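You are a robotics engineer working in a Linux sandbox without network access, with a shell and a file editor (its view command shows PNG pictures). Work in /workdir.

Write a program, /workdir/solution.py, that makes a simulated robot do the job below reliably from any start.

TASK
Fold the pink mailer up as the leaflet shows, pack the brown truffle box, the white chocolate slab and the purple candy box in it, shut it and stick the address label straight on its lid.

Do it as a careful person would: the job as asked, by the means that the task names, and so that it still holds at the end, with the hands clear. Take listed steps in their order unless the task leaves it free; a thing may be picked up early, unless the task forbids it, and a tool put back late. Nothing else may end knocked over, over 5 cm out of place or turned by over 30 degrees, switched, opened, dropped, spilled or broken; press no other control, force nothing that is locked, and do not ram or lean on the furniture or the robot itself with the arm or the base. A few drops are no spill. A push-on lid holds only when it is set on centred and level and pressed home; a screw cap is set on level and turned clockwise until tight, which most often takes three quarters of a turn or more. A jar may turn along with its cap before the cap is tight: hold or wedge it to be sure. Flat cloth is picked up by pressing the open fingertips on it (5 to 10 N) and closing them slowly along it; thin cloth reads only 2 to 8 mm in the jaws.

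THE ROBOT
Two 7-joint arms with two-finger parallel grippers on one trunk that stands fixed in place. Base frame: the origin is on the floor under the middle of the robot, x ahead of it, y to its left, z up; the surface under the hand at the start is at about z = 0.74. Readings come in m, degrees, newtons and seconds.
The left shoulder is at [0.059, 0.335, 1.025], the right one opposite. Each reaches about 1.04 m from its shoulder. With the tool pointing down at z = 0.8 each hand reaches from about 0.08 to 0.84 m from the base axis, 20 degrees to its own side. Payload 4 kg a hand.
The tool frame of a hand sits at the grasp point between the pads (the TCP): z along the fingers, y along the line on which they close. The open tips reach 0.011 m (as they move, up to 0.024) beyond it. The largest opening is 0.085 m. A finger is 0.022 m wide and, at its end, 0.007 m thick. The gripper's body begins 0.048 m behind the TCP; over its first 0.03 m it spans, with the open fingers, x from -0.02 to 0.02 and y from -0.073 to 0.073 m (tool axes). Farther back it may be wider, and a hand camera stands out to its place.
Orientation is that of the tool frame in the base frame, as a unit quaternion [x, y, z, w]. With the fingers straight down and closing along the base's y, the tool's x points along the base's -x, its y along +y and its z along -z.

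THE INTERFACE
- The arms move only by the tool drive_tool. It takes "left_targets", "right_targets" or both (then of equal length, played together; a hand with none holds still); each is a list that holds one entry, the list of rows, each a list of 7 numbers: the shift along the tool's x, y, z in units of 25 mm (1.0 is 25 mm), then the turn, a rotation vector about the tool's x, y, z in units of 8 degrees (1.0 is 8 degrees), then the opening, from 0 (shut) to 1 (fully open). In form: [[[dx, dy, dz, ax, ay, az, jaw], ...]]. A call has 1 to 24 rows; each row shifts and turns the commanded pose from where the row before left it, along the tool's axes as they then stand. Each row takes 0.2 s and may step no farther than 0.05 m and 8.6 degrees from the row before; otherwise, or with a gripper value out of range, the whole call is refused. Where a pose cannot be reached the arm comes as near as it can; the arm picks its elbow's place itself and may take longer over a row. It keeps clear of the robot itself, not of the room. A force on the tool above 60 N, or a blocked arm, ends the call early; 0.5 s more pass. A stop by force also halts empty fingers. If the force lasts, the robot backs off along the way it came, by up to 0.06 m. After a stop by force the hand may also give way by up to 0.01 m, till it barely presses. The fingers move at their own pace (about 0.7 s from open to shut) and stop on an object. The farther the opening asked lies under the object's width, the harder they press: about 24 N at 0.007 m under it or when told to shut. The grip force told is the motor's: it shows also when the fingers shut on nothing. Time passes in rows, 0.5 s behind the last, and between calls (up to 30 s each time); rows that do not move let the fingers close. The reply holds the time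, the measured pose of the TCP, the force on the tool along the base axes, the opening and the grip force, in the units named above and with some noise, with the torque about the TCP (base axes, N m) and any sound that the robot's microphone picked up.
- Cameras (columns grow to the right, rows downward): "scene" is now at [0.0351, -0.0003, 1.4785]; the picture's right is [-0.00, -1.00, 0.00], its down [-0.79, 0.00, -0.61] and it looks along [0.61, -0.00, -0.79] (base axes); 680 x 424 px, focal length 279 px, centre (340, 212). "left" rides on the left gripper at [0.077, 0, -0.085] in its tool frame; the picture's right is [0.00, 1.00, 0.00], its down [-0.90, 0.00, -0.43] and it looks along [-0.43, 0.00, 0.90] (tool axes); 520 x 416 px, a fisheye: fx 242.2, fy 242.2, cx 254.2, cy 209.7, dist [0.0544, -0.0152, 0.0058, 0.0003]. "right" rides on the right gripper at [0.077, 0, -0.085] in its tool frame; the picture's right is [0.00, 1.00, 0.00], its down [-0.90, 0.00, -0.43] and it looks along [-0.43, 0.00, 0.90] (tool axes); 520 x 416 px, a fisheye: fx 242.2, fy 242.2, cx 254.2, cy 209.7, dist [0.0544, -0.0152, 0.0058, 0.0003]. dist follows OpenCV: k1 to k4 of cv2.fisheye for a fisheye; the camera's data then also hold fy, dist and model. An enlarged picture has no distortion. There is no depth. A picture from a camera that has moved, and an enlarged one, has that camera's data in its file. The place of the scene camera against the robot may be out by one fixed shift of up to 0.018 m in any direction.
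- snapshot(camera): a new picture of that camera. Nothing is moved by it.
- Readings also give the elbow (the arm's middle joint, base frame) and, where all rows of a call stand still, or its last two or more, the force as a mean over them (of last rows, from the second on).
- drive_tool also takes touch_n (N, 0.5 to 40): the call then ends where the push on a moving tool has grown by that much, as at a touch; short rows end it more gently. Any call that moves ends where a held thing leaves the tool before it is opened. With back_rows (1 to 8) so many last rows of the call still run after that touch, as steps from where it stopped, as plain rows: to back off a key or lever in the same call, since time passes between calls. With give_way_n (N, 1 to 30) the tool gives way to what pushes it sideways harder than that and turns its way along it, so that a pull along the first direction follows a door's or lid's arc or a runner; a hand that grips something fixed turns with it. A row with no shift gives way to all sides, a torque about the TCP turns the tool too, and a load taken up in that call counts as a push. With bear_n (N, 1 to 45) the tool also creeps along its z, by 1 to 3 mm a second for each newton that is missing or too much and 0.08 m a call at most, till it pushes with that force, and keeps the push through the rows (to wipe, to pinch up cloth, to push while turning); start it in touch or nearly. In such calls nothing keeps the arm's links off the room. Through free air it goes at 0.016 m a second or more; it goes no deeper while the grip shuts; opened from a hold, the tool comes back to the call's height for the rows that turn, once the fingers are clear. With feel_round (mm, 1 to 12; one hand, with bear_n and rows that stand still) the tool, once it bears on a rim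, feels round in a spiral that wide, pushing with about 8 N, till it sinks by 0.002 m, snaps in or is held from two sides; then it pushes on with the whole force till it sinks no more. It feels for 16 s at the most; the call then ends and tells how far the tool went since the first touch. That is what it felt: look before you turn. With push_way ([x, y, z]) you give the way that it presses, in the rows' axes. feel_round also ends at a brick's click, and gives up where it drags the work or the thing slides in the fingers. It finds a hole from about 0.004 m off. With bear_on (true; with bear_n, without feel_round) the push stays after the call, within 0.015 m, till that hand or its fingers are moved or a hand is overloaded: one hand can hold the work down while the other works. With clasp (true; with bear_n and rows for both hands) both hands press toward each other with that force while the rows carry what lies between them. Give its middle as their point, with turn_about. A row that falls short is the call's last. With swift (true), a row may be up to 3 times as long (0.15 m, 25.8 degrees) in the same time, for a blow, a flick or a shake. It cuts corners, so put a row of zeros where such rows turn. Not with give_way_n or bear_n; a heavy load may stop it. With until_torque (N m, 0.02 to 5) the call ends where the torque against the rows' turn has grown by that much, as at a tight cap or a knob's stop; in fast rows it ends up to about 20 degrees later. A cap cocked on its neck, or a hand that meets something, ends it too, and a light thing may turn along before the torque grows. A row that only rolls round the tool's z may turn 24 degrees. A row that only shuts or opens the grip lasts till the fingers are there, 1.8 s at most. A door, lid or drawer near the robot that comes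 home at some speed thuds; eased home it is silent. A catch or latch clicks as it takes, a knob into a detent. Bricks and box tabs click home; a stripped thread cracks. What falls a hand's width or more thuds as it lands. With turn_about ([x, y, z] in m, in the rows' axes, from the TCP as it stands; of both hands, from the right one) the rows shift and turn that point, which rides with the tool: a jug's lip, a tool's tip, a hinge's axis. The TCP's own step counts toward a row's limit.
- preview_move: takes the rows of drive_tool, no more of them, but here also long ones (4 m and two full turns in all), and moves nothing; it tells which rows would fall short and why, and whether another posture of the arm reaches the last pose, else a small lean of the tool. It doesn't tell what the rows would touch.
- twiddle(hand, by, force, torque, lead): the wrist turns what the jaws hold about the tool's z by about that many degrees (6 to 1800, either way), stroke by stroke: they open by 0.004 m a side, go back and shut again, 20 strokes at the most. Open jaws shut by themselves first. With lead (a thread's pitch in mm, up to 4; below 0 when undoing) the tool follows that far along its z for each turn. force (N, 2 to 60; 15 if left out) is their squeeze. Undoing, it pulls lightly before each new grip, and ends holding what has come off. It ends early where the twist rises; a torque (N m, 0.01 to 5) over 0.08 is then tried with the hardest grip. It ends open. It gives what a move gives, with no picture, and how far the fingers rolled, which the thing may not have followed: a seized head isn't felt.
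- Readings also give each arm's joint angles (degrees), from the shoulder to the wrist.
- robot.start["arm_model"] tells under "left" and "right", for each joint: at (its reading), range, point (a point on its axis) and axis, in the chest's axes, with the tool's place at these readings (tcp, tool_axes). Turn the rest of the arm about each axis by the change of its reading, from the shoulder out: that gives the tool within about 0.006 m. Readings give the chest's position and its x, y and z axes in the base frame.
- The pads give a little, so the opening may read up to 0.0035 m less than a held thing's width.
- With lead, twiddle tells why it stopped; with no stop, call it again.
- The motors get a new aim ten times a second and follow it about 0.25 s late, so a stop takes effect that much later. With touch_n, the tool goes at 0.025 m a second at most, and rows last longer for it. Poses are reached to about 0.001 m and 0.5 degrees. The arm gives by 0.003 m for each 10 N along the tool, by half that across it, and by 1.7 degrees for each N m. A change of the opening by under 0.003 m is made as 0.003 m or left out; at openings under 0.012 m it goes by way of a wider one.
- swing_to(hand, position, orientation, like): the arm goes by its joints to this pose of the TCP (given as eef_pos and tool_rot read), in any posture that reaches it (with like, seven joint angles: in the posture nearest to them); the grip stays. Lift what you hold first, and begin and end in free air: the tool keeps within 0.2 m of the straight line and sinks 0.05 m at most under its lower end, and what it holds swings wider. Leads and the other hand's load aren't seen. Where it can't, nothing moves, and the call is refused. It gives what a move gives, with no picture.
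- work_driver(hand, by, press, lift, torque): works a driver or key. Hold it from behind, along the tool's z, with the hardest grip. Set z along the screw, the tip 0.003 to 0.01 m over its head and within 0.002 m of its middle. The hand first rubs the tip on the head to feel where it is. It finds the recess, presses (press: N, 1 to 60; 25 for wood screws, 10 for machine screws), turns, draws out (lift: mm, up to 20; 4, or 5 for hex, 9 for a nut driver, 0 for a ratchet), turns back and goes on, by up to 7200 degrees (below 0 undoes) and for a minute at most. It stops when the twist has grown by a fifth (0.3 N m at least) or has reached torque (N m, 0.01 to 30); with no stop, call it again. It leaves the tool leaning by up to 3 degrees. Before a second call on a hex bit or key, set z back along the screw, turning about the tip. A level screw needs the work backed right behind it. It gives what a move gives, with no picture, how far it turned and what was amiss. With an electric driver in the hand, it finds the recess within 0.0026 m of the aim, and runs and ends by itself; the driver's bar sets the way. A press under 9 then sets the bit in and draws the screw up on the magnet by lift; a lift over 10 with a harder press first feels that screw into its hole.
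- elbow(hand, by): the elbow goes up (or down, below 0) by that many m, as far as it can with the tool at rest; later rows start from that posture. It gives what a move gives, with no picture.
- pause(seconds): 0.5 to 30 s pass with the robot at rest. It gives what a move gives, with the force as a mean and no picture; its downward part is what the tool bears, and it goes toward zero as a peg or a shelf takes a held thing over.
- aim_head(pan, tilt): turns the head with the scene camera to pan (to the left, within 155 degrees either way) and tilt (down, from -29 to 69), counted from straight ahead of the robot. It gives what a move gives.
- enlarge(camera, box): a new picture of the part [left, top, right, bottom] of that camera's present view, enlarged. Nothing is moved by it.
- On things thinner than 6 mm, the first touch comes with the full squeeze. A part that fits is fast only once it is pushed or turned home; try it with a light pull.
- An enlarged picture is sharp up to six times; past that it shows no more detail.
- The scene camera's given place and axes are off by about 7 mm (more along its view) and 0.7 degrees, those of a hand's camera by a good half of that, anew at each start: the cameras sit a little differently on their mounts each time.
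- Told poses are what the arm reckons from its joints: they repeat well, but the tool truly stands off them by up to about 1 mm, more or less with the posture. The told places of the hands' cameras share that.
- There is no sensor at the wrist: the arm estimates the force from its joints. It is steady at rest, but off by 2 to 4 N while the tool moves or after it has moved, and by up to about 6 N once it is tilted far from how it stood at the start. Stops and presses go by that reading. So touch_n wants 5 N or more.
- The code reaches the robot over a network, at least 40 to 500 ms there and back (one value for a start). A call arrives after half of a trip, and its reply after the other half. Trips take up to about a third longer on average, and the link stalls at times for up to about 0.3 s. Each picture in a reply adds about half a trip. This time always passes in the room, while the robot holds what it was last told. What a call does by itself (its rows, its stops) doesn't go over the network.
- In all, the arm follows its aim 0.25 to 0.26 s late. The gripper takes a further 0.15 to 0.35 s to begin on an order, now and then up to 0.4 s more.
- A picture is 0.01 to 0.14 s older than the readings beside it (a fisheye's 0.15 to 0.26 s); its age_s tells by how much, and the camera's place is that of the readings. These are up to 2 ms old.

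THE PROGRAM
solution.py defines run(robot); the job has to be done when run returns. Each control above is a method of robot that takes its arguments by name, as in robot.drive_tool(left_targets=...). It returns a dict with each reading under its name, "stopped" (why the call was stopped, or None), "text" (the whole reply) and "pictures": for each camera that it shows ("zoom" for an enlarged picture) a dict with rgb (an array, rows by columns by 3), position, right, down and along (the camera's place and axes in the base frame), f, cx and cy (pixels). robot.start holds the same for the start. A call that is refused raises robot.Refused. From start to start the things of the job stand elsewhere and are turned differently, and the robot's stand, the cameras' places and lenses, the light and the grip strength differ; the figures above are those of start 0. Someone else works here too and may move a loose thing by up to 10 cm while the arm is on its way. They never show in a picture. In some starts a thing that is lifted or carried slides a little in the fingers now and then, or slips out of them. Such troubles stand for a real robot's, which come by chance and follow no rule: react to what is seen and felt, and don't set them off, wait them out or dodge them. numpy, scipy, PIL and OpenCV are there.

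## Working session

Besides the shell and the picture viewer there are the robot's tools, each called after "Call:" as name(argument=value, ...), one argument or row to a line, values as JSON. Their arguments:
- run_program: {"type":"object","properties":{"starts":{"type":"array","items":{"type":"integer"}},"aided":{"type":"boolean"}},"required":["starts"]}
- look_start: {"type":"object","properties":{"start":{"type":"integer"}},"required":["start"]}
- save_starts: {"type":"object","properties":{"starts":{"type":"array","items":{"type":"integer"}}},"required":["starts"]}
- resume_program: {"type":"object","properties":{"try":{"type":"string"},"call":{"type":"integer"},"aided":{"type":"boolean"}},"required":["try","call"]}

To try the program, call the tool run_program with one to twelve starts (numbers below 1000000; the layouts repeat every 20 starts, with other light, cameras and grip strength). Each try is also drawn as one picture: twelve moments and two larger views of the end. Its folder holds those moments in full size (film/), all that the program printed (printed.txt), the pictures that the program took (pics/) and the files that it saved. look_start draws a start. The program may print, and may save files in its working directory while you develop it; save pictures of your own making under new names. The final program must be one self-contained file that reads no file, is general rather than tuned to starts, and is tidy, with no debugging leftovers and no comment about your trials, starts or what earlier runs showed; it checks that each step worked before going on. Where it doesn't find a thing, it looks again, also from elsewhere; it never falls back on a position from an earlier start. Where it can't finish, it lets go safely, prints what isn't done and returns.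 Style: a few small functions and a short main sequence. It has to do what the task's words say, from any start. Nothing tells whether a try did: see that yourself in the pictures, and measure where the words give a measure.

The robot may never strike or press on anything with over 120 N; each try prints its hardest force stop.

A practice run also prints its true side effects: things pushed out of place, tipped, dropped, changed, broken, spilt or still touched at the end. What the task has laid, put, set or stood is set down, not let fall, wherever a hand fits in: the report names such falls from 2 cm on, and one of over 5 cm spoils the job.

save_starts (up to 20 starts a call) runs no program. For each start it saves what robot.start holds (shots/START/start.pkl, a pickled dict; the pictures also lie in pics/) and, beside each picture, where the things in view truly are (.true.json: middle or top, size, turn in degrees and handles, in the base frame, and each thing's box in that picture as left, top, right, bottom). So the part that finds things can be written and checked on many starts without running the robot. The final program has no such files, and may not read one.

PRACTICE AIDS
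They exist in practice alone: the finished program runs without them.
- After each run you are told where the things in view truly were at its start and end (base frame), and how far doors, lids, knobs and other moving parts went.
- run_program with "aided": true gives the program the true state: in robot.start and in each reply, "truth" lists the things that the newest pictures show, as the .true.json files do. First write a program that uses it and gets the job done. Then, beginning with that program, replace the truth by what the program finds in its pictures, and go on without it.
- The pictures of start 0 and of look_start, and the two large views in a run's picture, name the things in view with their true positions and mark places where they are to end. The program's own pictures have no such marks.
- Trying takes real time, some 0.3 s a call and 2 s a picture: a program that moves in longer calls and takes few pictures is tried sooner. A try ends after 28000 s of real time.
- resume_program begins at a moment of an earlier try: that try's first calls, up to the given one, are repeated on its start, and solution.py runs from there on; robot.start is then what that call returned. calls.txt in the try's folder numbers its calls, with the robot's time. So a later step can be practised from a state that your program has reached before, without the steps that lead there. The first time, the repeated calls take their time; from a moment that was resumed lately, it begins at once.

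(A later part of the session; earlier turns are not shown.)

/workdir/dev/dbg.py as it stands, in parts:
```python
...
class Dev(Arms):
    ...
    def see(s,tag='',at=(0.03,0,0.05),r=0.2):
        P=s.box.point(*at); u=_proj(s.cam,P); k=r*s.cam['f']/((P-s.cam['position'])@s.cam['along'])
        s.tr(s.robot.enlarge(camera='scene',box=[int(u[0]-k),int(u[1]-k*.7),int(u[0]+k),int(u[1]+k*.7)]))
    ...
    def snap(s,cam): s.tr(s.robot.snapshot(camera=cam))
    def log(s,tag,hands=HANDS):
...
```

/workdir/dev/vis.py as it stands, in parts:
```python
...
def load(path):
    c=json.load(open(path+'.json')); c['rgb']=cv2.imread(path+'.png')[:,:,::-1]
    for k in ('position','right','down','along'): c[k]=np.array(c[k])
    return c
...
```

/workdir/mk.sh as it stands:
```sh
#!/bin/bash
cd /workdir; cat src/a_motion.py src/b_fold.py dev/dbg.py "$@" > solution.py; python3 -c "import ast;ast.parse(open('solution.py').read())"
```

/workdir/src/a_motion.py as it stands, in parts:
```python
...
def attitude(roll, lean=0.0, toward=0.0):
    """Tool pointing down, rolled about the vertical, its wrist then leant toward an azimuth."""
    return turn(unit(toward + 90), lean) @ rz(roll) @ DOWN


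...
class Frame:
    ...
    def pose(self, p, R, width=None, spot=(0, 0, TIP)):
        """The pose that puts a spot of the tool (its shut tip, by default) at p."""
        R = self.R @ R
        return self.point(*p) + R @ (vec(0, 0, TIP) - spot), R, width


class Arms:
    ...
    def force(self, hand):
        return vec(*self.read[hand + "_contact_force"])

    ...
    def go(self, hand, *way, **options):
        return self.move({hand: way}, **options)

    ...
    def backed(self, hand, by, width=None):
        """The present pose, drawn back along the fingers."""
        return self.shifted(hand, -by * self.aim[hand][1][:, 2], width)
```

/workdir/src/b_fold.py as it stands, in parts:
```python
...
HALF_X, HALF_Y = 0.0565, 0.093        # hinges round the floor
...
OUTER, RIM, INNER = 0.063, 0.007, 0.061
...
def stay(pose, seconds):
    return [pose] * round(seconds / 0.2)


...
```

View /workdir/runs/037_start4/film.png

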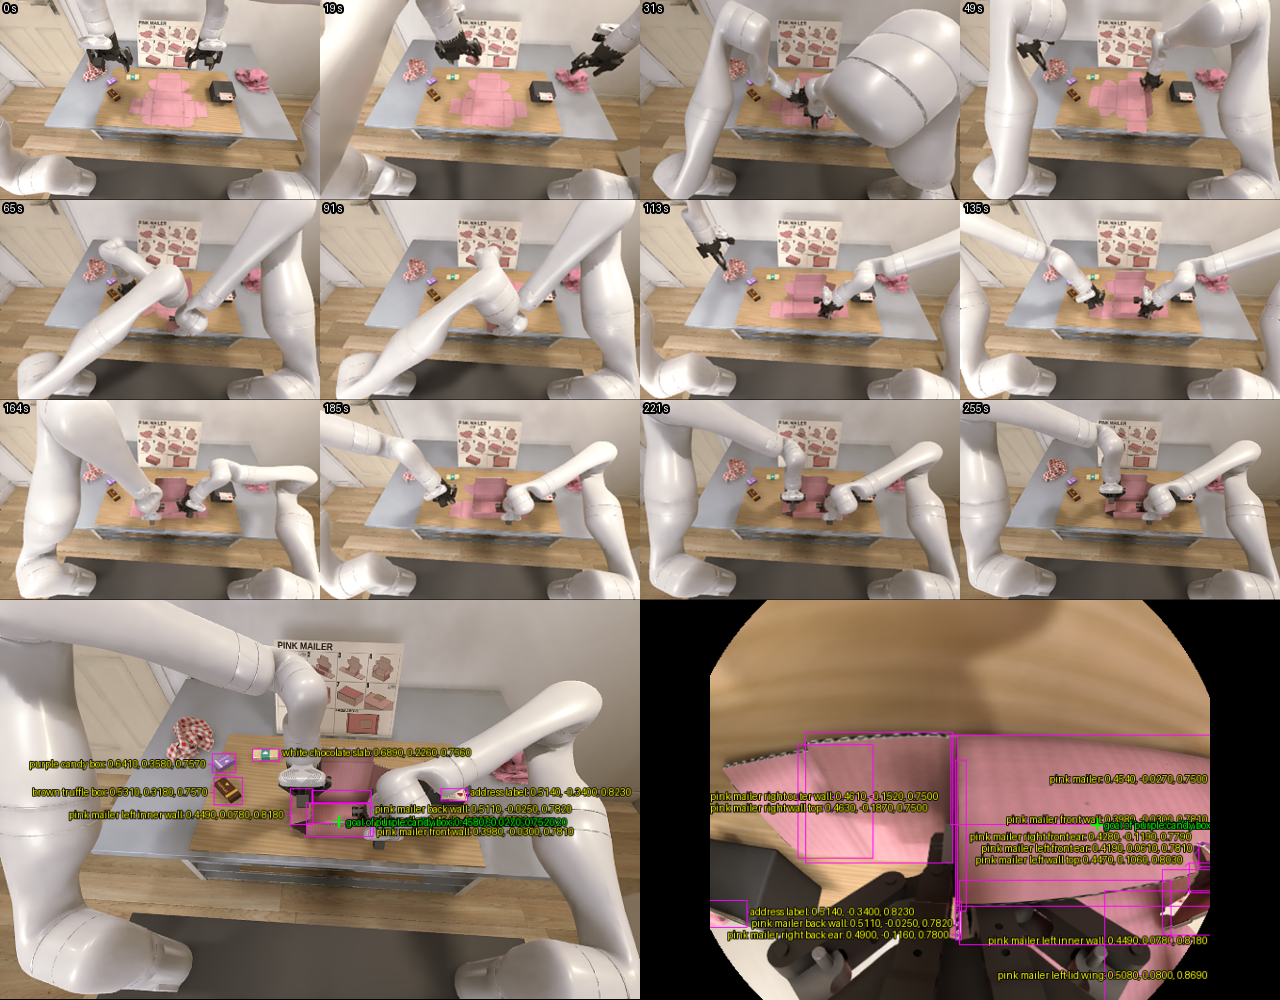

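```bash
cd /workdir && ls runs | tail -20; for d in runs/036*; do echo "== $d"; grep -E "^(up|outer|down|squeeze|open|rim|NOTE|astride|nudge)" $d/log.txt | cut -c1-200; done
```

```text
033_start9
034_start0
034_start1
034_start11
034_start19
034_start4
034_start7
035_start0
035_start11
035_start19
035_start4
035_start7
036_start0
036_start11
036_start19
036_start4
037_start11
037_start19
037_start3
037_start4
== runs/036_start0
nudged   t111 l 99,150,45 F-0,3,-2 w0.0 | d0,0,1 y0 tilt0 BW=92 FW=89 LBE=91
up       t127 l -20,133,91 F-0,0,0 w30.0 | d1,-1,1 y-1 tilt0 BW=91 FW=89 LBE=91 LFE=88 LIW=16 LOW=55
outer    t134 l -20,122,68 F-0,1,-1 w50.0 | d0,0,1 y0 tilt0 BW=91 FW=89 LBE=91 LFE=89 LIW=18 LOW=88
down     t137 l -20,77,16 F-1,1,4 w35.6 | d0,0,1 y0 tilt0 BW=91 FW=89 LBE=90 LFE=90 LIW=50 LOW=90 LWT=99
squeeze  t140 l -20,90,30 F-0,2,-7 w9.7 | d1,-0,6 y-1 tilt3 BW=90 FW=91 LBE=90 LFE=90 LIW=109 LOW=90 LWT=71
open     t144 l -20,88,102 F-2,-1,-1 w30.5 | d0,1,1 y0 tilt0 FW=89 LBE=90 LFE=90 LIW=103 LOW=90 LWT=76
NOTE t147 heard: click, click []
rim      t147 l -21,87,65 F-4,4,17 w0.0 | d0,1,1 y0 tilt0 FW=89 LBE=90 LFE=90 LIW=93 LOW=90 LWT=86
nudged   t184 r 99,-149,45 F-1,1,-1 w0.0 | d-1,-0,2 y0 tilt0 FW=90 LBE=90 LFE=90 LIW=93 LOW=90 LWT=86 RBE=95
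up       t200 r -21,-134,91 F-1,-0,-4 w30.0 | d1,1,2 y0 tilt0 FW=90 LFE=90 LIW=93 LOW=90 LWT=86 RFE=89 RIW=15 ROW=54
outer    t206 r -21,-122,68 F1,-1,-1 w49.7 | d1,0,2 y0 tilt0 FW=90 LFE=90 LIW=93 LOW=90 LWT=86 RFE=89 RIW=18 ROW=87 RWT=3
down     t210 r -21,-78,15 F-1,1,-2 w35.1 | d1,0,2 y0 tilt0 FW=90 LFE=90 LIW=93 LOW=90 LWT=86 RBE=94 RFE=90 RIW=53 ROW=90 RWT=99
squeeze  t213 r -21,-90,30 F1,-1,-9 w9.7 | d1,-1,5 y0 tilt2 FW=90 LFE=90 LIW=93 LOW=90 LWT=86 RBE=90 RFE=90 RIW=110 ROW=90 RWT=70
open     t217 r -21,-88,102 F-1,1,-2 w30.5 | d0,-1,2 y0 tilt1 FW=90 LFE=90 LIW=93 LOW=90 LWT=86 RFE=90 RIW=103 ROW=90 RWT=76
NOTE t219 heard: click, click []
rim      t219 r -21,-87,66 F-3,-4,16 w0.0 | d0,-1,1 y0 tilt0 FW=89 LFE=90 LIW=93 LOW=90 LWT=86 RBE=90 RFE=90 RIW=93 ROW=90 RWT=86
== runs/036_start11
nudged   t114 l 99,149,46 F1,-0,-1 w0.0 | d0,0,1 y-1 tilt0 BW=92 FW=89 LBE=90
up       t130 l -21,133,92 F-0,-1,0 w30.1 | d1,-0,1 y0 tilt0 FW=89 LBE=90 LFE=90 LIW=16 LOW=55
outer    t138 l -22,121,67 F1,1,-0 w49.6 | d-0,-1,1 y0 tilt0 FW=89 LBE=90 LFE=90 LIW=21 LOW=87 LWT=3
NOTE t142 stopped in row 14 (left hand): the held thing left the tool; the commanded pose is now the measured one []
down     t143 l -19,78,15 F0,-1,2 w34.7 | d1,-1,2 y-1 tilt0 BW=82 FW=88 LBE=90 LFE=90 LIW=88 LOW=89 LWT=65
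squeeze  t150 l -20,91,30 F0,2,-4 w9.1 | d0,1,6 y0 tilt3 FW=89 LBE=90 LFE=90 LIW=119 LOW=90 LWT=61
open     t154 l -20,89,103 F-0,-0,-1 w29.6 | d0,2,4 y0 tilt2 FW=89 LBE=88 LFE=89 LIW=70 LOW=52 LWT=35
rim      t157 l -19,84,66 F-2,-2,15 w0.0 | d0,0,1 y0 tilt0 FW=89 LBE=97 LFE=89 LIW=80 LOW=54 LWT=38
== runs/036_start19
nudged   t105 l 98,150,46 F1,-1,-1 w0.0 | d0,0,1 y0 tilt0 BW=92 FW=89 LBE=91
up       t120 l -21,134,92 F-0,-2,1 w30.1 | d0,1,1 y0 tilt0 FW=89 LBE=91 LFE=88 LIW=16 LLW=4 LOW=54
outer    t127 l -21,122,69 F0,-0,-1 w50.5 | d1,-1,1 y0 tilt0 FW=89 LBE=91 LFE=89 LIW=20 LLW=4 LOW=86
down     t131 l -22,78,15 F-1,-2,2 w35.3 | d1,-0,1 y0 tilt0 BW=82 FW=89 LBE=89 LFE=89 LIW=91 LLW=4 LOW=88 LWT=63
squeeze  t139 l -21,89,30 F-0,-1,-7 w9.3 | d1,-0,3 y0 tilt1 BW=82 FW=89 LBE=90 LFE=90 LIW=120 LLW=4 LOW=90 LWT=60
open     t141 l -21,88,103 F-1,-1,0 w30.1 | d0,0,1 y0 tilt0 FW=89 LBE=88 LFE=88 LIW=70 LLW=4 LOW=52 LWT=32
rim      t144 l -21,84,67 F-2,-1,16 w0.0 | d0,0,1 y0 tilt0 FW=89 LBE=94 LFE=88 LIW=82 LLW=4 LOW=52 LWT=36
== runs/036_start4
nudged   t125 l 100,149,45 F-3,-5,2 w0.0 | d0,1,1 y0 tilt0 BW=92 FW=89 LBE=92
up       t143 l -20,134,91 F-3,-1,1 w29.9 | d0,0,1 y0 tilt0 FW=89 LBE=92 LFE=89 LIW=16 LOW=54
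outer    t150 l -20,122,67 F-4,-1,3 w50.5 | d1,-1,1 y0 tilt0 FW=89 LBE=92 LFE=89 LIW=21 LOW=87 LWT=3
down     t154 l -19,78,15 F-0,-2,2 w35.7 | d1,-1,1 y0 tilt0 BW=83 FW=89 LBE=89 LFE=89 LIW=70 LOW=89 LWT=82
squeeze  t156 l -20,89,30 F-1,-0,-3 w9.6 | d1,-1,5 y0 tilt2 BW=83 FW=89 LBE=90 LFE=90 LIW=111 LOW=90 LWT=69
open     t160 l -20,88,101 F1,-2,1 w29.9 | d0,0,1 y0 tilt0 FW=89 LBE=88 LFE=89 LIW=61 LOW=51 LWT=43
rim      t163 l -20,83,66 F-3,-2,19 w0.0 | d0,0,1 y0 tilt0 FW=89 LBE=97 LFE=89 LIW=70 LOW=53 LWT=48
```

```bash
cd /workdir && for s in 11 19 4 3; do echo "== $s"; head -28 runs/037_start$s/joints.txt | cut -c1-120; done
```

```text
== 11
1.2 [0, 13, -27, 90, 6, 79, 152] [-17, 32, -58, 79, 27, 83, 140]
9.1 [0, 13, -27, 90, 6, 79, 152] [-15, 6, -4, 98, -3, 67, 12]
17.8 [-85, -29, -80, 91, -40, 77, 5] [-15, 7, -4, 98, -3, 67, 12]
20.9 [-109, -15, -120, 92, -16, 73, 70] [-15, 6, -4, 98, -3, 67, 12]
23.6 [-123, -25, -147, 84, -26, 65, 140] [-15, 6, -4, 98, -3, 67, 12]
27.7 [-87, -65, -96, 62, -57, 94, 20] [-28, 61, -58, 89, 5, 69, 108]
29.1 [-86, -74, -101, 70, -64, 83, 22] [-26, 71, -53, 90, 10, 61, 112]
30.5 [-86, -76, -102, 71, -65, 80, 23] [-26, 72, -53, 89, 11, 61, 113]
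33.5 [-88, -72, -101, 72, -63, 83, 27] [-26, 72, -53, 89, 11, 61, 113]
38.3 [-86, -71, -105, 70, -54, 77, 20] [-26, 72, -53, 89, 11, 61, 113]
40.9 [-86, -71, -106, 70, -54, 78, 20] [-24, 26, -23, 85, 10, 71, 45]
47.4 [-106, -74, -109, 47, -63, 88, -20] [-24, 26, -23, 85, 10, 71, 45]
48.6 [-108, -70, -108, 43, -62, 94, -22] [-24, 26, -23, 85, 10, 71, 45]
50.8 [-86, -43, -90, 97, -53, 70, 13] [-24, 26, -23, 85, 10, 71, 45]
53.8 [-120, -48, -107, 99, -55, 76, 36] [32, 28, -44, 130, 60, 57, 50]
55.3 [-123, -56, -114, 104, -64, 68, 44] [48, 38, -24, 134, 74, 44, 33]
56.7 [-124, -59, -116, 105, -68, 66, 46] [50, 40, -22, 134, 77, 44, 28]
59.7 [-120, -54, -116, 102, -62, 66, 36] [50, 40, -22, 134, 77, 44, 28]
63.5 [-153, -58, -134, 107, -78, 84, 72] [50, 40, -22, 134, 77, 44, 28]
67.8 [-112, -43, -133, 67, -28, 83, -15] [50, 40, -22, 134, 77, 44, 28]
70.9 [-124, -32, -138, 88, -40, 68, 6] [50, 40, -22, 134, 77, 44, 28]
73.5 [-173, -55, -155, 104, -73, 89, 73] [50, 40, -22, 134, 78, 44, 28]
77.8 [-119, -50, -143, 88, -56, 54, 9] [50, 40, -22, 134, 77, 44, 28]
84.2 [-123, -51, -157, 83, -36, 48, -10] [50, 40, -22, 134, 78, 44, 28]
87.8 [-147, -52, -142, 109, -84, 81, 65] [50, 40, -22, 134, 78, 44, 28]
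91.8 [-134, -37, -124, 101, -57, 76, 41] [-40, 78, -81, 77, 41, 83, 144]
97.6 [-25, 26, -24, 85, 11, 71, 44] [-40, 78, -81, 77, 41, 83, 144]
100.9 [-25, 26, -24, 85, 11, 71, 44] [-40, 81, -79, 82, 43, 77, 142]
== 19
1.1 [-20, 26, -49, 86, 20, 77, 150] [-5, 19, -42, 84, 12, 82, 143]
8.6 [-20, 26, -49, 86, 20, 77, 150] [-15, 7, -5, 97, -3, 67, 12]
17.1 [-85, -26, -85, 91, -35, 75, 1] [-15, 7, -5, 97, -3, 67, 12]
19.8 [-134, -35, -124, 66, -33, 86, 84] [-15, 7, -5, 97, -3, 67, 12]
21.9 [-140, -41, -149, 57, -32, 78, 147] [-15, 7, -5, 97, -3, 67, 12]
24.5 [-138, -39, -144, 80, -31, 64, 150] [-14, 56, -39, 79, -21, 46, 96]
25.7 [-141, -48, -150, 88, -38, 48, 156] [-14, 67, -39, 80, -20, 38, 103]
27.0 [-142, -51, -151, 88, -40, 45, 158] [-15, 69, -39, 80, -19, 37, 104]
29.8 [-139, -50, -147, 80, -36, 55, 151] [-15, 69, -39, 79, -19, 37, 104]
34.0 [-144, -48, -154, 87, -42, 44, 160] [-15, 69, -39, 79, -19, 37, 104]
36.0 [-143, -47, -154, 88, -42, 44, 160] [-13, 24, -6, 86, 2, 70, 52]
41.9 [-122, -66, -134, 54, -57, 78, 12] [-13, 24, -6, 86, 3, 70, 52]
44.9 [-117, -66, -127, 37, -46, 89, -4] [-13, 24, -6, 86, 3, 70, 52]
47.4 [-110, -39, -117, 80, -42, 64, 25] [-13, 24, -6, 86, 3, 70, 52]
49.6 [-147, -57, -130, 55, -48, 87, 37] [40, 30, -21, 114, 52, 50, 53]
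50.9 [-147, -63, -132, 61, -51, 77, 40] [44, 40, -15, 118, 63, 41, 38]
52.2 [-146, -66, -133, 62, -52, 75, 42] [45, 42, -14, 118, 66, 39, 36]
55.0 [-142, -62, -131, 63, -51, 76, 39] [45, 42, -14, 118, 66, 40, 36]
58.8 [-168, -75, -145, 44, -67, 99, 46] [45, 42, -14, 118, 66, 39, 35]
62.6 [-126, -52, -136, 47, -29, 90, 6] [45, 42, -14, 118, 66, 39, 35]
66.2 [-142, -49, -145, 54, -41, 89, 21] [46, 42, -14, 118, 66, 39, 35]
68.4 [-176, -68, -145, 24, -71, 118, 29] [45, 42, -13, 118, 66, 39, 35]
74.5 [-132, -59, -153, 65, -40, 64, 16] [46, 42, -13, 118, 66, 39, 35]
80.0 [-133, -59, -156, 64, -36, 63, 13] [46, 42, -13, 118, 66, 39, 35]
83.4 [-160, -69, -146, 55, -73, 101, 46] [46, 42, -13, 118, 66, 39, 35]
87.0 [-157, -60, -132, 47, -60, 102, 40] [-44, 69, -67, 82, 27, 64, 139]
94.0 [-25, 26, -24, 85, 11, 71, 44] [-44, 69, -67, 82, 27, 64, 139]
97.0 [-25, 26, -24, 85, 11, 71, 44] [-41, 71, -65, 85, 29, 58, 138]
== 4
1.2 [-11, 13, -39, 88, 8, 82, 151] [-2, 32, -40, 75, 20, 80, 142]
9.4 [-11, 13, -39, 88, 8, 82, 151] [-14, 6, -3, 98, -4, 67, 12]
18.6 [-84, -26, -83, 91, -37, 75, 3] [-14, 6, -3, 97, -4, 67, 12]
22.5 [-141, -23, -131, 81, -22, 78, 90] [-14, 6, -3, 97, -4, 67, 12]
25.3 [-140, -24, -156, 83, -23, 67, 150] [-14, 6, -3, 97, -4, 67, 12]
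29.4 [-157, -38, -166, 108, -76, 56, 136] [90, 26, 59, 111, -23, 50, -111]
31.0 [-151, -53, -158, 109, -91, 62, 152] [78, 38, 43, 119, -39, 31, -98]
32.5 [-148, -56, -153, 109, -95, 67, 154] [74, 41, 38, 120, -44, 26, -95]
35.6 [-148, -56, -153, 108, -95, 67, 154] [74, 38, 44, 114, -37, 37, -97]
40.1 [-148, -56, -153, 108, -95, 67, 154] [78, 38, 44, 119, -39, 25, -98]
42.6 [-151, -41, -106, 84, -39, 84, 90] [78, 38, 44, 119, -39, 25, -98]
49.3 [-151, -41, -106, 84, -39, 84, 90] [27, 46, 13, 85, -15, 50, -8]
51.2 [-151, -41, -106, 84, -39, 84, 90] [28, 41, 14, 82, -13, 58, -10]
54.3 [-101, -57, -72, 100, -69, 90, 27] [-36, 30, -44, 85, 21, 73, 35]
58.3 [-126, -61, -88, 101, -67, 93, 46] [13, 32, -54, 128, 77, 49, 59]
60.0 [-127, -68, -95, 106, -75, 86, 50] [21, 44, -44, 132, 98, 49, 38]
61.5 [-128, -71, -98, 107, -79, 84, 52] [23, 46, -43, 132, 102, 50, 33]
65.1 [-123, -69, -94, 104, -75, 86, 44] [23, 46, -43, 132, 102, 51, 33]
69.0 [-154, -68, -115, 109, -87, 102, 75] [23, 46, -43, 132, 102, 51, 33]
74.2 [-113, -65, -90, 52, -60, 108, -11] [23, 46, -43, 132, 102, 51, 33]
77.5 [-116, -53, -92, 90, -67, 94, 23] [23, 46, -43, 132, 102, 51, 33]
80.0 [-170, -61, -133, 107, -81, 106, 78] [23, 46, -43, 132, 102, 51, 33]
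84.9 [-116, -60, -120, 84, -66, 69, 7] [23, 46, -43, 132, 102, 51, 33]
90.6 [-115, -62, -120, 84, -66, 68, 7] [23, 46, -43, 132, 102, 51, 33]
94.3 [-152, -53, -132, 111, -86, 88, 65] [23, 46, -43, 132, 102, 51, 33]
98.8 [-139, -40, -113, 102, -60, 83, 44] [-15, 84, -86, 42, 48, 100, 155]
105.0 [-25, 26, -24, 86, 11, 71, 44] [-15, 84, -86, 42, 48, 100, 155]
108.3 [-25, 26, -24, 86, 11, 71, 44] [-16, 87, -86, 50, 50, 94, 151]
== 3
1.2 [5, 22, -35, 81, 12, 81, 140] [-20, 32, -60, 80, 27, 84, 141]
9.2 [5, 22, -35, 81, 12, 81, 140] [-18, 6, -7, 98, -3, 66, 12]
17.6 [-85, -27, -82, 91, -38, 76, 3] [-17, 6, -7, 98, -3, 66, 12]
21.0 [-127, -19, -135, 84, -17, 75, 73] [-17, 6, -7, 98, -3, 66, 12]
23.8 [-130, -25, -160, 81, -20, 64, 134] [-17, 6, -7, 98, -3, 66, 12]
27.4 [-85, -39, -123, 92, -30, 62, 57] [-44, 54, -66, 120, 3, 24, 81]
29.0 [-90, -47, -133, 100, -38, 45, 62] [-38, 67, -55, 121, 10, 13, 86]
30.4 [-92, -50, -136, 101, -41, 41, 64] [-39, 69, -55, 121, 11, 12, 88]
33.4 [-95, -48, -133, 95, -38, 50, 65] [-39, 69, -55, 121, 11, 12, 88]
39.6 [-101, -42, -151, 100, -13, 34, 42] [-39, 69, -55, 121, 11, 12, 88]
41.9 [-101, -42, -151, 100, -13, 34, 43] [-30, 28, -32, 85, 15, 72, 40]
49.1 [-115, -69, -131, 42, -44, 82, -25] [-29, 28, -32, 85, 15, 72, 40]
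50.5 [-117, -66, -132, 37, -41, 89, -27] [-29, 28, -32, 85, 15, 72, 40]
52.7 [-102, -29, -119, 94, -33, 56, 0] [-29, 28, -32, 85, 15, 72, 40]
55.9 [-135, -40, -130, 92, -41, 67, 28] [25, 33, -48, 124, 63, 62, 54]
57.4 [-138, -48, -136, 97, -49, 57, 35] [32, 44, -40, 127, 77, 57, 37]
58.8 [-139, -51, -137, 98, -52, 54, 37] [34, 46, -38, 128, 80, 57, 34]
61.8 [-134, -48, -134, 95, -48, 58, 30] [34, 46, -38, 128, 79, 57, 34]
65.7 [-159, -58, -140, 97, -74, 83, 67] [34, 46, -38, 128, 80, 57, 34]
69.7 [-117, -48, -135, 55, -26, 89, -17] [33, 46, -38, 127, 79, 57, 34]
72.9 [-131, -36, -141, 82, -40, 72, 8] [33, 46, -38, 127, 79, 57, 34]
75.3 [-170, -59, -148, 94, -75, 97, 69] [33, 46, -38, 127, 80, 57, 34]
80.7 [-120, -54, -139, 80, -53, 60, 6] [33, 46, -38, 127, 80, 57, 34]
86.7 [-124, -54, -150, 78, -42, 55, -2] [33, 46, -38, 127, 80, 57, 34]
90.3 [-151, -55, -143, 99, -81, 83, 60] [33, 46, -38, 127, 80, 57, 34]
94.1 [-140, -42, -126, 92, -58, 80, 42] [-36, 83, -88, 69, 47, 89, 141]
100.3 [-25, 26, -25, 85, 11, 71, 44] [-36, 83, -88, 69, 47, 89, 141]
103.5 [-25, 26, -25, 85, 11, 71, 44] [-36, 86, -87, 74, 50, 84, 138]
```

```bash
cd /workdir && python3 - <<'E'
import json,glob
seen={}
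for f in glob.glob('shots/*/pics/*.true.json'):
    d=json.load(open(f))
    L=d if isinstance(d,list) else d.get('things',d)
    for t in L:
        if t['name'] not in seen: seen[t['name']]=t
for k,t in seen.items(): print({a:b for a,b in t.items() if a not in('box',)})
E
sed -n 1,200p dev/fake.py
```

```text
{'name': 'pink mailer', 'centre': [0.415, -0.12, 0.749], 'size': [0.186, 0.113, 0.003], 'yaw': -90.0, 'tilt': 0, 'foot_top_z': [0.748, 0.751]}
{'name': 'brown truffle box', 'centre': [0.339, 0.172, 0.757], 'size': [0.09, 0.04, 0.019], 'yaw': 94.0, 'tilt': 0, 'foot_top_z': [0.748, 0.767]}
{'name': 'pink mailer inside', 'top': [0.419, -0.12, 0.751], 'size': [0.142, 0.086], 'yaw': -90.0}
{'name': 'white chocolate slab', 'centre': [0.629, 0.175, 0.756], 'size': [0.085, 0.04, 0.016], 'yaw': 21.0, 'tilt': 0, 'foot_top_z': [0.748, 0.764]}
{'name': 'purple candy box', 'centre': [0.425, 0.246, 0.757], 'size': [0.06, 0.042, 0.019], 'yaw': 91.0, 'tilt': 0, 'foot_top_z': [0.748, 0.767]}
{'name': 'address label', 'centre': [0.463, -0.44, 0.824], 'size': [0.07, 0.05, 0.0], 'yaw': -90.0, 'tilt': 0, 'foot_top_z': [0.823, 0.824]}
{'name': 'pink mailer right back ear', 'centre': [0.502, -0.235, 0.749], 'handles': [[0.498, -0.254, 0.749]], 'moves': 'turns', 'axis': [-1.0, 0.0, 0.0], 'pivot': [0.504, -0.21, 0.749], 'now': 0.0, 'shut_open': [90.0, 0.0]}
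{'name': 'pink mailer back wall', 'centre': [0.503, -0.12, 0.749], 'moves': 'turns', 'axis': [0.0, -1.0, 0.0], 'pivot': [0.472, -0.12, 0.749], 'now': -0.0, 'shut_open': [90.0, 0.0]}
{'name': 'pink mailer right lid wing', 'centre': [0.59, -0.225, 0.749], 'handles': [[0.601, -0.248, 0.749]], 'moves': 'turns', 'axis': [-1.0, 0.0, 0.0], 'pivot': [0.588, -0.202, 0.749], 'now': 0.0, 'shut_open': [90.0, 0.0]}
{'name': 'pink mailer right outer wall', 'centre': [0.415, -0.245, 0.749], 'moves': 'turns', 'axis': [-1.0, 0.0, 0.0], 'pivot': [0.415, -0.213, 0.749], 'now': 0.0, 'shut_open': [90.0, 0.0]}
{'name': 'parcel board', 'centre': [0.51, -0.12, 0.744], 'size': [0.8, 0.46, 0.008], 'yaw': -90.0, 'tilt': 0, 'foot_top_z': [0.74, 0.748]}
{'name': 'pink mailer left inner wall', 'centre': [0.415, 0.074, 0.749], 'handles': [[0.415, 0.098, 0.749]], 'moves': 'turns', 'axis': [1.0, 0.0, 0.0], 'pivot': [0.415, 0.043, 0.749], 'now': -0.0, 'shut_open': [90.0, 0.0]}
{'name': 'pink mailer right wall top', 'centre': [0.415, -0.28, 0.749], 'moves': 'turns', 'axis': [-1.0, 0.0, 0.0], 'pivot': [0.415, -0.276, 0.749], 'now': -0.0, 'shut_open': [90.0, 0.0]}
{'name': 'pink mailer lid', 'centre': [0.59, -0.12, 0.749], 'moves': 'turns', 'axis': [0.0, -1.0, 0.0], 'pivot': [0.535, -0.12, 0.749], 'now': 0.0, 'shut_open': [90.0, 0.0]}
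{'name': 'pink mailer left wall top', 'centre': [0.415, 0.04, 0.749], 'moves': 'turns', 'axis': [1.0, 0.0, 0.0], 'pivot': [0.415, 0.036, 0.749], 'now': -0.0, 'shut_open': [90.0, 0.0]}
{'name': 'pink mailer right inner wall', 'centre': [0.415, -0.314, 0.749], 'handles': [[0.415, -0.337, 0.749]], 'moves': 'turns', 'axis': [-1.0, 0.0, 0.0], 'pivot': [0.415, -0.283, 0.749], 'now': -0.0, 'shut_open': [90.0, 0.0]}
{'name': 'pink mailer front wall', 'centre': [0.398, -0.015, 0.749], 'moves': 'turns', 'axis': [-0.32, 0.95, 0.0], 'pivot': [0.427, -0.005, 0.749], 'now': 0.0, 'shut_open': [90.0, 0.0]}
{'name': 'pink mailer right front ear', 'centre': [0.435, -0.124, 0.749], 'handles': [[0.445, -0.141, 0.749]], 'moves': 'turns', 'axis': [-0.95, -0.32, 0.0], 'pivot': [0.425, -0.1, 0.749], 'now': -0.0, 'shut_open': [90.0, 0.0]}
{'name': 'pink mailer left front ear', 'centre': [0.362, 0.095, 0.749], 'handles': [[0.36, 0.114, 0.749]], 'moves': 'turns', 'axis': [0.95, 0.32, 0.0], 'pivot': [0.368, 0.07, 0.749], 'now': -0.0, 'shut_open': [90.0, 0.0]}
{'name': 'pink mailer left back ear', 'centre': [0.527, 0.15, 0.749], 'handles': [[0.517, 0.167, 0.749]], 'moves': 'turns', 'axis': [0.95, 0.32, 0.0], 'pivot': [0.537, 0.126, 0.749], 'now': 0.0, 'shut_open': [90.0, 0.0]}
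{'name': 'pink mailer left outer wall', 'centre': [0.441, 0.132, 0.749], 'moves': 'turns', 'axis': [0.95, 0.32, 0.0], 'pivot': [0.451, 0.101, 0.749], 'now': 0.0, 'shut_open': [90.0, 0.0]}
{'name': 'label feeder', 'centre': [0.521, -0.34, 0.785], 'size': [0.12, 0.118, 0.075], 'yaw': -90.0, 'tilt': 0, 'foot_top_z': [0.748, 0.823]}
{'name': 'pink mailer left lid wing', 'centre': [0.526, 0.183, 0.749], 'handles': [[0.522, 0.208, 0.749]], 'moves': 'turns', 'axis': [0.82, 0.58, 0.0], 'pivot': [0.538, 0.163, 0.749], 'now': 0.0, 'shut_open': [90.0, 0.0]}
{'name': 'pink mailer tuck flap', 'centre': [0.672, -0.02, 0.749], 'handles': [[0.692, -0.02, 0.749]], 'moves': 'turns', 'axis': [0.0, -1.0, 0.0], 'pivot': [0.644, -0.02, 0.749], 'now': 0.0, 'shut_open': [90.0, 0.0]}
"""Offline stand-in for the robot: kinematics, clearances, time. usage: python3 dev/fake.py starts [-v]"""
import sys,pickle,inspect,importlib.util,numpy as np
sys.path.insert(0,'/workdir/dev')
from scipy.spatial.transform import Rotation as Rot
import kin
from layouts import layout,ITEMS
V=lambda *a:np.array(a,float)
def rz(d): return Rot.from_euler('z',d,degrees=True).as_matrix()
def ry(d): return Rot.from_euler('y',d,degrees=True).as_matrix()
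def ext(w): return float(np.interp(w,[0,.02,.034,.05,.065,.075,.085],[.024,.0238,.023,.0208,.0176,.0147,.011]))
_c={}
def hand_boxes(w):
    k=round(w,3)
    if k in _c: return _c[k]
    e=ext(w); f=w/0.085; B=[]
    def box(n,x0,x1,y0,y1,z0,z1): B.append((n,V((x0+x1)/2,(y0+y1)/2,(z0+z1)/2),np.eye(3),np.abs(V(x1-x0,y1-y0,z1-z0))/2))
    def link(hx,a,b,r):
        d=V(0,b[0]-a[0],b[1]-a[1]); L=np.linalg.norm(d); d/=L; x=V(1,0,0)
        B.append(('link',V(0,(a[0]+b[0])/2,(a[1]+b[1])/2),np.stack([x,np.cross(d,x),d],1),V(hx,r,L/2+r)))
    for s in (1,-1):
        box('tip',-.011,.011,s*w/2,s*(w/2+.0065),e-.0375,e); box('tip',-.008,.008,s*w/2,s*(w/2+.0125),e-.04,e-.007)
        box('knuckle',-.014,.014,s*(w/2+.002),s*(w/2+.028),e-.054,e-.04)
        k2=(s*(.056+.009*f**.6),-.063-.025*f)
        link(.014,(s*(w/2+.024),e-.049),k2,.0065); link(.019,(s*(w/2+.0075),e-.044),(s*.013,-.079),.006); link(.008,k2,(s*.031,-.085),.007)
    box('palm',-.02,.02,-.04,.04,-.1,-.065); box('palm',-.015,.015,-.022,.022,-.07,-.049)
    for a in (0,45):
        B.append(('body',V(0,0,-.15),rz(a),V(.034,.034,.05))); B.append(('wrist',V(0,0,-.28),rz(a),V(.04,.04,.08)))
    box('block',-.056,-.03,-.016,.016,-.121,-.083); box('cam',.06,.097,-.014,.014,-.117,-.083); box('cam',.03,.07,-.006,.006,-.127,-.1); box('cam',.03,.078,-.046,.046,-.17,-.135)
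    _c[k]=([b[0] for b in B],np.array([b[1] for b in B]),np.array([b[2] for b in B]),np.array([b[3] for b in B])); return _c[k]
_g=np.array([(x,y,z) for x in (-1,0,1) for y in (-1,0,1) for z in (-1,-.5,0,.5,1) if max(abs(x),abs(y),abs(z))==1],float)
def world(p,R,w):
    n,c,Q,s=hand_boxes(w); return n,p+c@R.T,R@Q,s
def pts(B): n,c,Q,s=B; return c[:,None]+np.einsum('bij,bpj->bpi',Q,_g[None]*s[:,None])
def dist(B,P):
    """distance of every box to the nearest of the points"""
    n,c,Q,s=B; d=np.abs(np.einsum('bpi,bij->bpj',P[None]-c[:,None],Q))-s[:,None]
    return (np.linalg.norm(np.maximum(d,0),axis=2)+np.minimum(d.max(2),0)).min(1)
def one(c,size,yaw): return ['x'],V(*c)[None],rz(yaw)[None],V(*size)[None]/2
def gap(A,B):
    PA=pts(A); d=np.minimum(dist(A,pts(B).reshape(-1,3)),[dist(B,p).min() for p in PA]) if len(B[0])==1 else dist(A,pts(B).reshape(-1,3))
    i=d.argmin(); return d[i],A[0][i]
def poly_pts(poly,h=0.006):
    import cv2
    poly=np.array(poly,np.float32); lo,hi=poly.min(0),poly.max(0)
    P=[(x,y) for x in np.arange(lo[0],hi[0],0.011) for y in np.arange(lo[1],hi[1],0.011) if cv2.pointPolygonTest(poly,(float(x),float(y)),False)>0]
    for a,b in zip(poly,np.roll(poly,-1,0)):
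        P+=list(np.linspace(a,b,int(np.linalg.norm(b-a)/h)+2))
    return np.c_[np.array(P),np.zeros(len(P))]
def rect(l,w): return [(0,-w),(l,-w),(l,w),(0,w)]
# name: parent, origin in parent, outward azimuth in parent, outline (x outward)
PAN={'FW':(None,(-.0565,0),180,rect(.0625,.09)),'BW':(None,(.0565,0),0,rect(.0635,.09)),'L':('BW',(.0635,0),0,rect(.109,.082)),'TF':('L',(.109,0),0,[(0,-.078),(.04,-.078),(.056,-.062),(.056,.062),(.04,.078),(0,.078)])}
for c,s in (('L',1),('R',-1)):
    ear=lambda k:[(0,k*.0025),(.05,k*.0025),(.05,k*.0445),(.028,k*.058),(0,k*.0595)]
    PAN[c+'FE']=('FW',(0,-s*.09),-90*s,ear(s)); PAN[c+'BE']=('BW',(0,s*.09),90*s,ear(-s))
    PAN[c+'LW']=('L',(0,s*.082),90*s,[(0,-s*.002),(.035,-s*.022),(.053,-s*.048),(.053,-s*.084),(0,-s*.102)])
    PAN[c+'OW']=(None,(0,s*.093),90*s,rect(.063,.0565)); PAN[c+'WT']=(c+'OW',(.063,0),0,rect(.007,.054)); PAN[c+'IW']=(c+'WT',(.007,0),0,rect(.062,.052))
PP={k:poly_pts(v[3]) for k,v in PAN.items()}
def panels(origin,yaw,ang):
    T={None:(V(*origin)+(0,0,.0015),rz(yaw))}; out={}
    for k,(par,o,az,_) in PAN.items():
        p,R=T[par]; T[k]=(p+R@V(*o,0),R@rz(az)@ry(-ang.get(k,0))); out[k]=T[k][0]+PP[k]@T[k][1].T
    return out
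class Refused(Exception): pass
class Fake:
    Refused=Refused; fake=True
    def __init__(s,n,verbose=False):
        s.start=pickle.load(open(f'/workdir/shots/{n%20}/start.pkl','rb')); s.T=layout(n%20); s.start['truth']=list(s.T.values()); s.v=verbose; s.n=n
        s.t=0; s.q={}; s.p={}; s.R={}; s.w={}; s.warn={}; s.pan={}; s.calls=0; s.off=set(); s.log=[]
        for h in ('left','right'):
            s.q[h]=V(*s.start[h+'_joint angles']); s.p[h]=V(*s.start[h+'_eef_pos']); s.R[h]=Rot.from_quat(s.start[h+'_tool_rot']).as_matrix(); s.w[h]=0.085
        s.obs={k:one(s.T[k]['centre'],np.maximum(s.T[k]['size'],.002),s.T[k]['yaw']) for k in (*ITEMS,'label feeder','address label')}
        b=s.T['parcel board']['centre']; s.obs['leaflet']=one((b[0]+.29,b[1]-.03,.89),(.04,.36,.3),0)
    def expect(s,box,ang,skip=()):
        s.pan={k:v for k,v in panels(box.origin,box.yaw,ang).items() if k not in skip}
    def slide(s,places,shape):
        sh=np.array(shape)
        for k,B in s.obs.items():
            if k in s.off or k=='address label': continue
            P=pts(B).reshape(-1,3)
            for p in places:
                l=p.local(P)[:,None,:2]; s.flag(s.where(),'card-'+k,np.maximum(sh[:,:2]-l,l-sh[:,2:]).max(2).min()*1000,6)
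    def where(s):
        f=[x for x in inspect.stack(0) if x.filename.endswith('solution.py') and x.function not in ('move','go','fly','grip','note','<listcomp>','run','<dictcomp>','<lambda>','expect_none','sweep','fold_box')]
        return '/'.join(f'{x.function}:{x.lineno}' for x in f[::-1][-2:]) or 'top:%d'%([x.lineno for x in inspect.stack(0) if x.function in ('run','fold_box')]+[0])[0]
    def flag(s,w,key,val,lim):
        if val<lim: s.warn[w,key]=min(val,s.warn.get((w,key),9e9))
    def reply(s):
        r=dict(stopped=None,text='',clock=s.t,truth=list(s.T.values()),pictures={})
        for h in s.p:
            r.update({h+'_eef_pos':s.p[h].copy(),h+'_tool_rot':Rot.from_matrix(s.R[h]).as_quat(),h+'_contact_force':[0,0,20],h+'_moment':[0,0,0],h+'_gripper_width':max(s.w[h],.0095 if 'take_side' in s.where() else .003),h+'_joint angles':s.q[h].copy()})
        return r
    def pause(s,seconds): s.t+=seconds+.2; return s.reply()
    def snapshot(s,camera): r=s.reply(); r['pictures']={camera:s.start['pictures'][camera]}; s.t+=.3; return r
    def enlarge(s,camera,box): return s.reply()
    def swing_to(s,hand,position,orientation,like):
        s.p[hand]=V(*position); s.R[hand]=Rot.from_quat(orientation).as_matrix(); s.q[hand],e=kin.ik(hand,s.p[hand],s.R[hand],like); s.t+=3; s.flag(s.where(),'swing IK',-e*1000,-2); return s.reply()
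    def aim_head(s,pan,tilt): return s.reply()
    def check(s,w,hands):
        W={h:world(s.p[h],s.R[h],s.w[h]) for h in s.p}
        if np.linalg.norm(s.p['left']-s.p['right'])<.45:
            d,n=gap(W['left'],W['right']); d2,n2=gap(W['right'],W['left']); s.flag(w,f'hands {n}/{n2}',min(d,d2)*1000,8)
        J={h:kin.fk(h,s.q[h])[2] for h in s.p}
        seg=lambda h:np.vstack([np.linspace(J[h][3],J[h][5],8),np.linspace(J[h][5],J[h][6],4)])
        s.flag(w,'arms',np.linalg.norm(seg('left')[:,None]-seg('right')[None],axis=2).min()*1000,135)
        for h in hands:
            q=s.q[h]; lo,hi=np.array(kin.AM[h]['range']).T; m=np.minimum(q-lo,hi-q)
            s.flag(w,f'{h} j{m.argmin()+1} margin',m.min(),4); s.flag(w,f'{h} j2',q[1],8); s.flag(w,f'{h} j4',q[3],20)
            s.flag(w,f'{h} elbow z',J[h][3][2]*1000,900)
            P=pts(W[h]); z=P[:,:,2].min(1); body=[i for i,n in enumerate(W[h][0]) if n!='tip']
            s.flag(w,f'{h} low',(z[body].min()-.751)*1000,3)
            for k,B in s.obs.items():
                if k not in s.off and np.linalg.norm(B[1][0]-s.p[h])<.4:
                    d,n=gap(W[h],B); s.flag(w,f'{h} {n}-{k}',d*1000,10)
            for k,Pp in s.pan.items():
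                if np.linalg.norm(Pp.mean(0)-s.p[h])<.3:
                    d=dist(W[h],Pp)-.0015
                    if np.ptp(Pp[:,2])<.001 and Pp[0,2]<.752: d=d+9*np.array([n=='tip' for n in W[h][0]])
                    i=d.argmin(); s.flag(w,f'{h} {W[h][0][i]}-{k}',d[i]*1000,2.5)
    def drive_tool(s,left_targets=None,right_targets=None,swift=False,touch_n=None,**o):
        T={h:t[0] for h,t in (('left',left_targets),('right',right_targets)) if t}; w=s.where(); s.calls+=1
        n=len(next(iter(T.values()))); assert 1<=n<=24 and all(len(t)==n for t in T.values())
        for i in range(n):
            dt=.2; moved=[]
            for h,t in T.items():
                r=V(*t[i]); d=r[:3]*.025; a=r[3:6]*8; k=3 if swift else 1
                assert np.linalg.norm(d)<=.05*k+1e-9 and np.linalg.norm(a)<=8.6*k and 0<=r[6]<=1,(w,r)
                if np.abs(r[:6]).max()<1e-9:
                    if abs(r[6]*.085-s.w[h])>1e-4 and n==1: dt=.9
                    if abs(r[6]*.085-s.w[h])<1e-4: continue
                moved.append(h)
                s.p[h]=s.p[h]+s.R[h]@d; s.R[h]=s.R[h]@Rot.from_rotvec(a,degrees=True).as_matrix(); s.w[h]=r[6]*.085
                q,e=kin.ik(h,s.p[h],s.R[h],s.q[h],it=25); s.flag(w,f'{h} IK',-e*1000,-2)
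                dt=max(dt,np.abs(q-s.q[h]).max()/60); s.q[h]=q
                if touch_n: dt=max(dt,np.linalg.norm(d)/.025)
            s.t+=dt
            if moved: s.check(w,moved)
        s.t+=.7; s.log.append((w,s.t,{h:s.q[h].round().astype(int).tolist() for h in T}))
        if s.v: print(s.calls,'%.0f'%s.t,*s.log[-1][::2])
        return s.reply()
def go(n,verbose=False,path='/workdir/solution.py'):
    import io,contextlib
    sp=importlib.util.spec_from_file_location('solution',path); m=importlib.util.module_from_spec(sp); sp.loader.exec_module(m)
    r=Fake(n,verbose)
    with contextlib.redirect_stdout(sys.stdout if verbose else io.StringIO()): m.run(r)
    return r
def _job(n):
    r=go(n,'-v' in sys.argv); return n,r.t,r.warn
if __name__=='__main__':
    import multiprocessing as mp
    starts=range(20) if sys.argv[1]=='all' else [int(x) for x in sys.argv[1].split(',')]
    with mp.Pool(2) as pool: res=pool.map(_job,starts,1) if len(starts)>1 else [_job(starts[0])]
    print('time',[int(t) for n,t,w in res]); A={}
    import re
    for n,t,w in res:
        bad=0
        for (wh,k),v in w.items():
            A.setdefault((wh if '-l' in sys.argv else re.sub(r':\d+','',wh),k),{}).setdefault(n,[]).append((v,wh))
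            bad+='IK' in k and v<-60 or 'j2' in k and v<-20
            if bad>1: break
    for (w,k),l in list(A.items())[:40]:
        o=sorted((min(v),n) for n,v in l.items())
        print(o[0][0][1],'|',k,'%.0f'%o[0][0][0],[n for v,n in o] if len(l)<len(res) else 'ALL')
```

```bash
cd /workdir
cat runs/036_start19/calls.txt | sed -n 25,60p | cut -c1-150; cat dev/aim.py; cat runs/036_start19/log.txt | cut -c1-200; ls runs/036_start19
```

```text
25 68.0 s drive_tool
26 71.5 s drive_tool
27 74.0 s swing_to
28 77.3 s drive_tool
29 80.7 s drive_tool
30 83.3 s drive_tool
31 84.3 s drive_tool
32 87.6 s drive_tool
33 93.2 s drive_tool
34 94.5 s drive_tool
35 97.4 s drive_tool
36 101.4 s drive_tool
37 105.2 s drive_tool
38 107.1 s drive_tool
39 108.3 s drive_tool
40 111.1 s drive_tool
41 114.8 s drive_tool
42 120.4 s drive_tool
43 121.6 s drive_tool
44 124.3 s drive_tool
45 127.1 s drive_tool
46 131.0 s drive_tool
47 138.6 s drive_tool
48 141.4 s drive_tool
49 143.8 s drive_tool
50 144.9 s drive_tool
51 147.3 s drive_tool
52 149.2 s drive_tool
53 152.4 s drive_tool
54 152.6 s enlarge
import sys,glob
# python3 dev/aim.py <run> <call>  -> appends the commanded poses at that call to solution.py
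d=sorted(glob.glob('runs/'+sys.argv[1]+'*'))[-1]
t=[float(l.split()[1]) for l in open(d+'/calls.txt') if l.split()[0]==sys.argv[2]][0]
A=[eval(l) for l in open(d+'/aims.txt')]
a=[x for x in A if x[0]<=t+0.25][-1]
open('solution.py','a').write('\nRESUME=%r\n'%a[1]); print(t,a[0])
settled  t6 l -285,62,252 F2,-0,0 w85.3 r 31,-198,300 F-0,1,0 w85.3 | d0,0,1 y0 tilt0 BW=-0
settled  t10 l -285,62,252 F2,0,1 w85.3 r 148,-188,253 F-1,1,1 w85.3 | d0,0,1 y0 tilt0 BW=-0
lift     t17 l -74,30,44 F-13,-1,8 w52.1 r 18,26,10 F4,-9,32 w0.0 | d0,0,1 y0 tilt0 BW=0 FW=45
pinch    t22 l -65,29,35 F3,1,-1 w3.1 r 18,26,10 F3,-9,32 w0.0 | d0,0,1 y0 tilt0 BW=0 FW=75
way [(0.584, -0.041, -48), (0.54, -0.16, 60)]
turned   t32 l 91,-174,96 F0,-1,-1 w30.1 | d80,-99,1 y119 tilt0 BW=-0 FW=58
lift     t40 l 241,49,39 F11,-1,7 w52.1 r -15,150,7 F-7,2,34 w0.0 | d-1,0,2 y0 tilt0 BW=-0 FW=58 TF=44
pinch    t44 l 242,52,22 F-4,0,1 w2.8 r -15,150,7 F-6,2,35 w0.0 | d-1,0,1 y0 tilt0 BW=-0 FW=58 TF=44
swing    t49 l 27,52,198 F1,2,-1 w3.1 r -14,150,7 F-5,1,34 w0.0 | d-1,-1,6 y0 tilt0 BW=95 FW=58 LOW=-5 LWT=5 L=6
rest1    t54 l 226,52,96 F1,-2,-2 w0.0 r -13,149,7 F-4,1,34 w0.0 | d-1,-1,2 y-1 tilt0 BW=43 FW=58 TF=12
peak     t59 l 17,51,31 F13,10,26 w0.0 r -13,149,7 F-4,0,34 w0.0 | d-1,-1,1 y-1 tilt0 BW=145 FW=58 LBE=-14
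held     t64 l 9,50,18 F6,6,20 w0.0 r -13,149,7 F-4,-0,34 w0.0 | d-2,-1,1 y-1 tilt0 BW=162 FW=51 LBE=-76
rest     t68 l 136,52,81 F0,-1,-0 w0.0 r -13,149,7 F-4,0,34 w0.0 | d-2,-1,2 y-1 tilt0 BW=93 LBE=-37 TF=12
pinch    t77 r -74,-47,35 F-0,-1,0 w2.8 | d-0,-1,2 y0 tilt0 BW=90 FW=62 RBE=-37
way [(0.534, -0.147, 48), (0.5, -0.14, 6)]
carried  t81 r -87,54,39 F-1,-3,20 w3.1 | d-15,38,1 y-52 tilt0 BW=85 FW=89 RBE=-37
ear      t88 l 38,53,21 F1,1,1 w0.0 | d0,0,1 y0 tilt0 BW=80 FW=89 LBE=164
ear      t97 l -31,57,20 F3,0,-1 w0.0 | d0,0,1 y0 tilt0 BW=80 FW=89 LBE=91 LFE=159
eared    t101 l -1,170,41 F1,-1,1 w0.0 | d0,0,1 y0 tilt0 FW=89 LBE=91 LFE=88
nudged   t105 l 98,150,46 F1,-1,-1 w0.0 | d0,0,1 y0 tilt0 BW=92 FW=89 LBE=91
lift     t111 l -21,179,48 F-1,13,11 w51.5 r -57,-46,38 F1,-3,22 w3.1 | d0,0,2 y0 tilt0 BW=92 FW=89 LBE=91 LFE=88 LIW=43 LWT=6
pinch    t115 l -22,182,28 F2,-4,0 w3.1 r -57,-46,38 F1,-3,21 w3.1 | d0,0,2 y0 tilt0 BW=92 FW=89 LBE=91 LFE=88 LIW=35 LOW=4 LWT=8
up       t120 l -21,134,92 F-0,-2,1 w30.1 | d0,1,1 y0 tilt0 FW=89 LBE=91 LFE=88 LIW=16 LLW=4 LOW=54
outer    t127 l -21,122,69 F0,-0,-1 w50.5 | d1,-1,1 y0 tilt0 FW=89 LBE=91 LFE=89 LIW=20 LLW=4 LOW=86
down     t131 l -22,78,15 F-1,-2,2 w35.3 | d1,-0,1 y0 tilt0 BW=82 FW=89 LBE=89 LFE=89 LIW=91 LLW=4 LOW=88 LWT=63
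squeeze  t139 l -21,89,30 F-0,-1,-7 w9.3 | d1,-0,3 y0 tilt1 BW=82 FW=89 LBE=90 LFE=90 LIW=120 LLW=4 LOW=90 LWT=60
open     t141 l -21,88,103 F-1,-1,0 w30.1 | d0,0,1 y0 tilt0 FW=89 LBE=88 LFE=88 LIW=70 LLW=4 LOW=52 LWT=32
rim      t144 l -21,84,67 F-2,-1,16 w0.0 | d0,0,1 y0 tilt0 FW=89 LBE=94 LFE=88 LIW=82 LLW=4 LOW=52 LWT=36
locked1  t145 l -22,88,113 F-1,-1,0 w0.0 | d0,0,1 y0 tilt0 FW=89 LBE=90 LFE=88 LIW=70 LLW=4 LOW=50 LWT=33
pinch    t152 l -61,48,40 F1,-1,0 w0.0 r -48,-197,139 F-1,-1,-2 w0.0 | d24,-8,1 y0 tilt0 BW=82 FW=44 LBE=90 LFE=88 LIW=70 LLW=4 LOW=46 LWT=33
aims.txt
calls.txt
film
film.png
joints.txt
log.txt
pics
printed.txt
solution.py
```

```bash
cd /workdir && cat > dev/e6.py <<'E'
def run(robot):
    a=Dev(robot); box=a.box; h='left'; a.log('start')
    def at(x,z,lean,w): return box.pose((x,HALF_Y-RIM/2,z),attitude(0,lean,180),w)
    a.go(h,at(-.02,.024,0,0),*stay(at(-.02,.024,0,.013),.6)); a.log('loose')
    a.go(h,at(.005,.026,20,.013),at(.03,.03,40,.013)); a.log('leant'); a.snap('left')
    for z in (.024,.02,.016,.012,.008,.004):
        a.go(h,*stay(at(.03,z,40,.013),.4)); a.log('z%d'%(z*1000))
        if a.clicks or a.force(h)[2]>28: break
    a.snap('left'); a.see()
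    if not a.clicks:
        a.go(h,*stay((None,None,0),.8)); a.log('shut')
    a.go(h,*stay((None,None,.025),.6),a.backed(h,.08)); a.log('off')
E
./mk.sh dev/e6.py; python3 dev/aim.py 036_start19 47
```

```text
138.6 138.6
```

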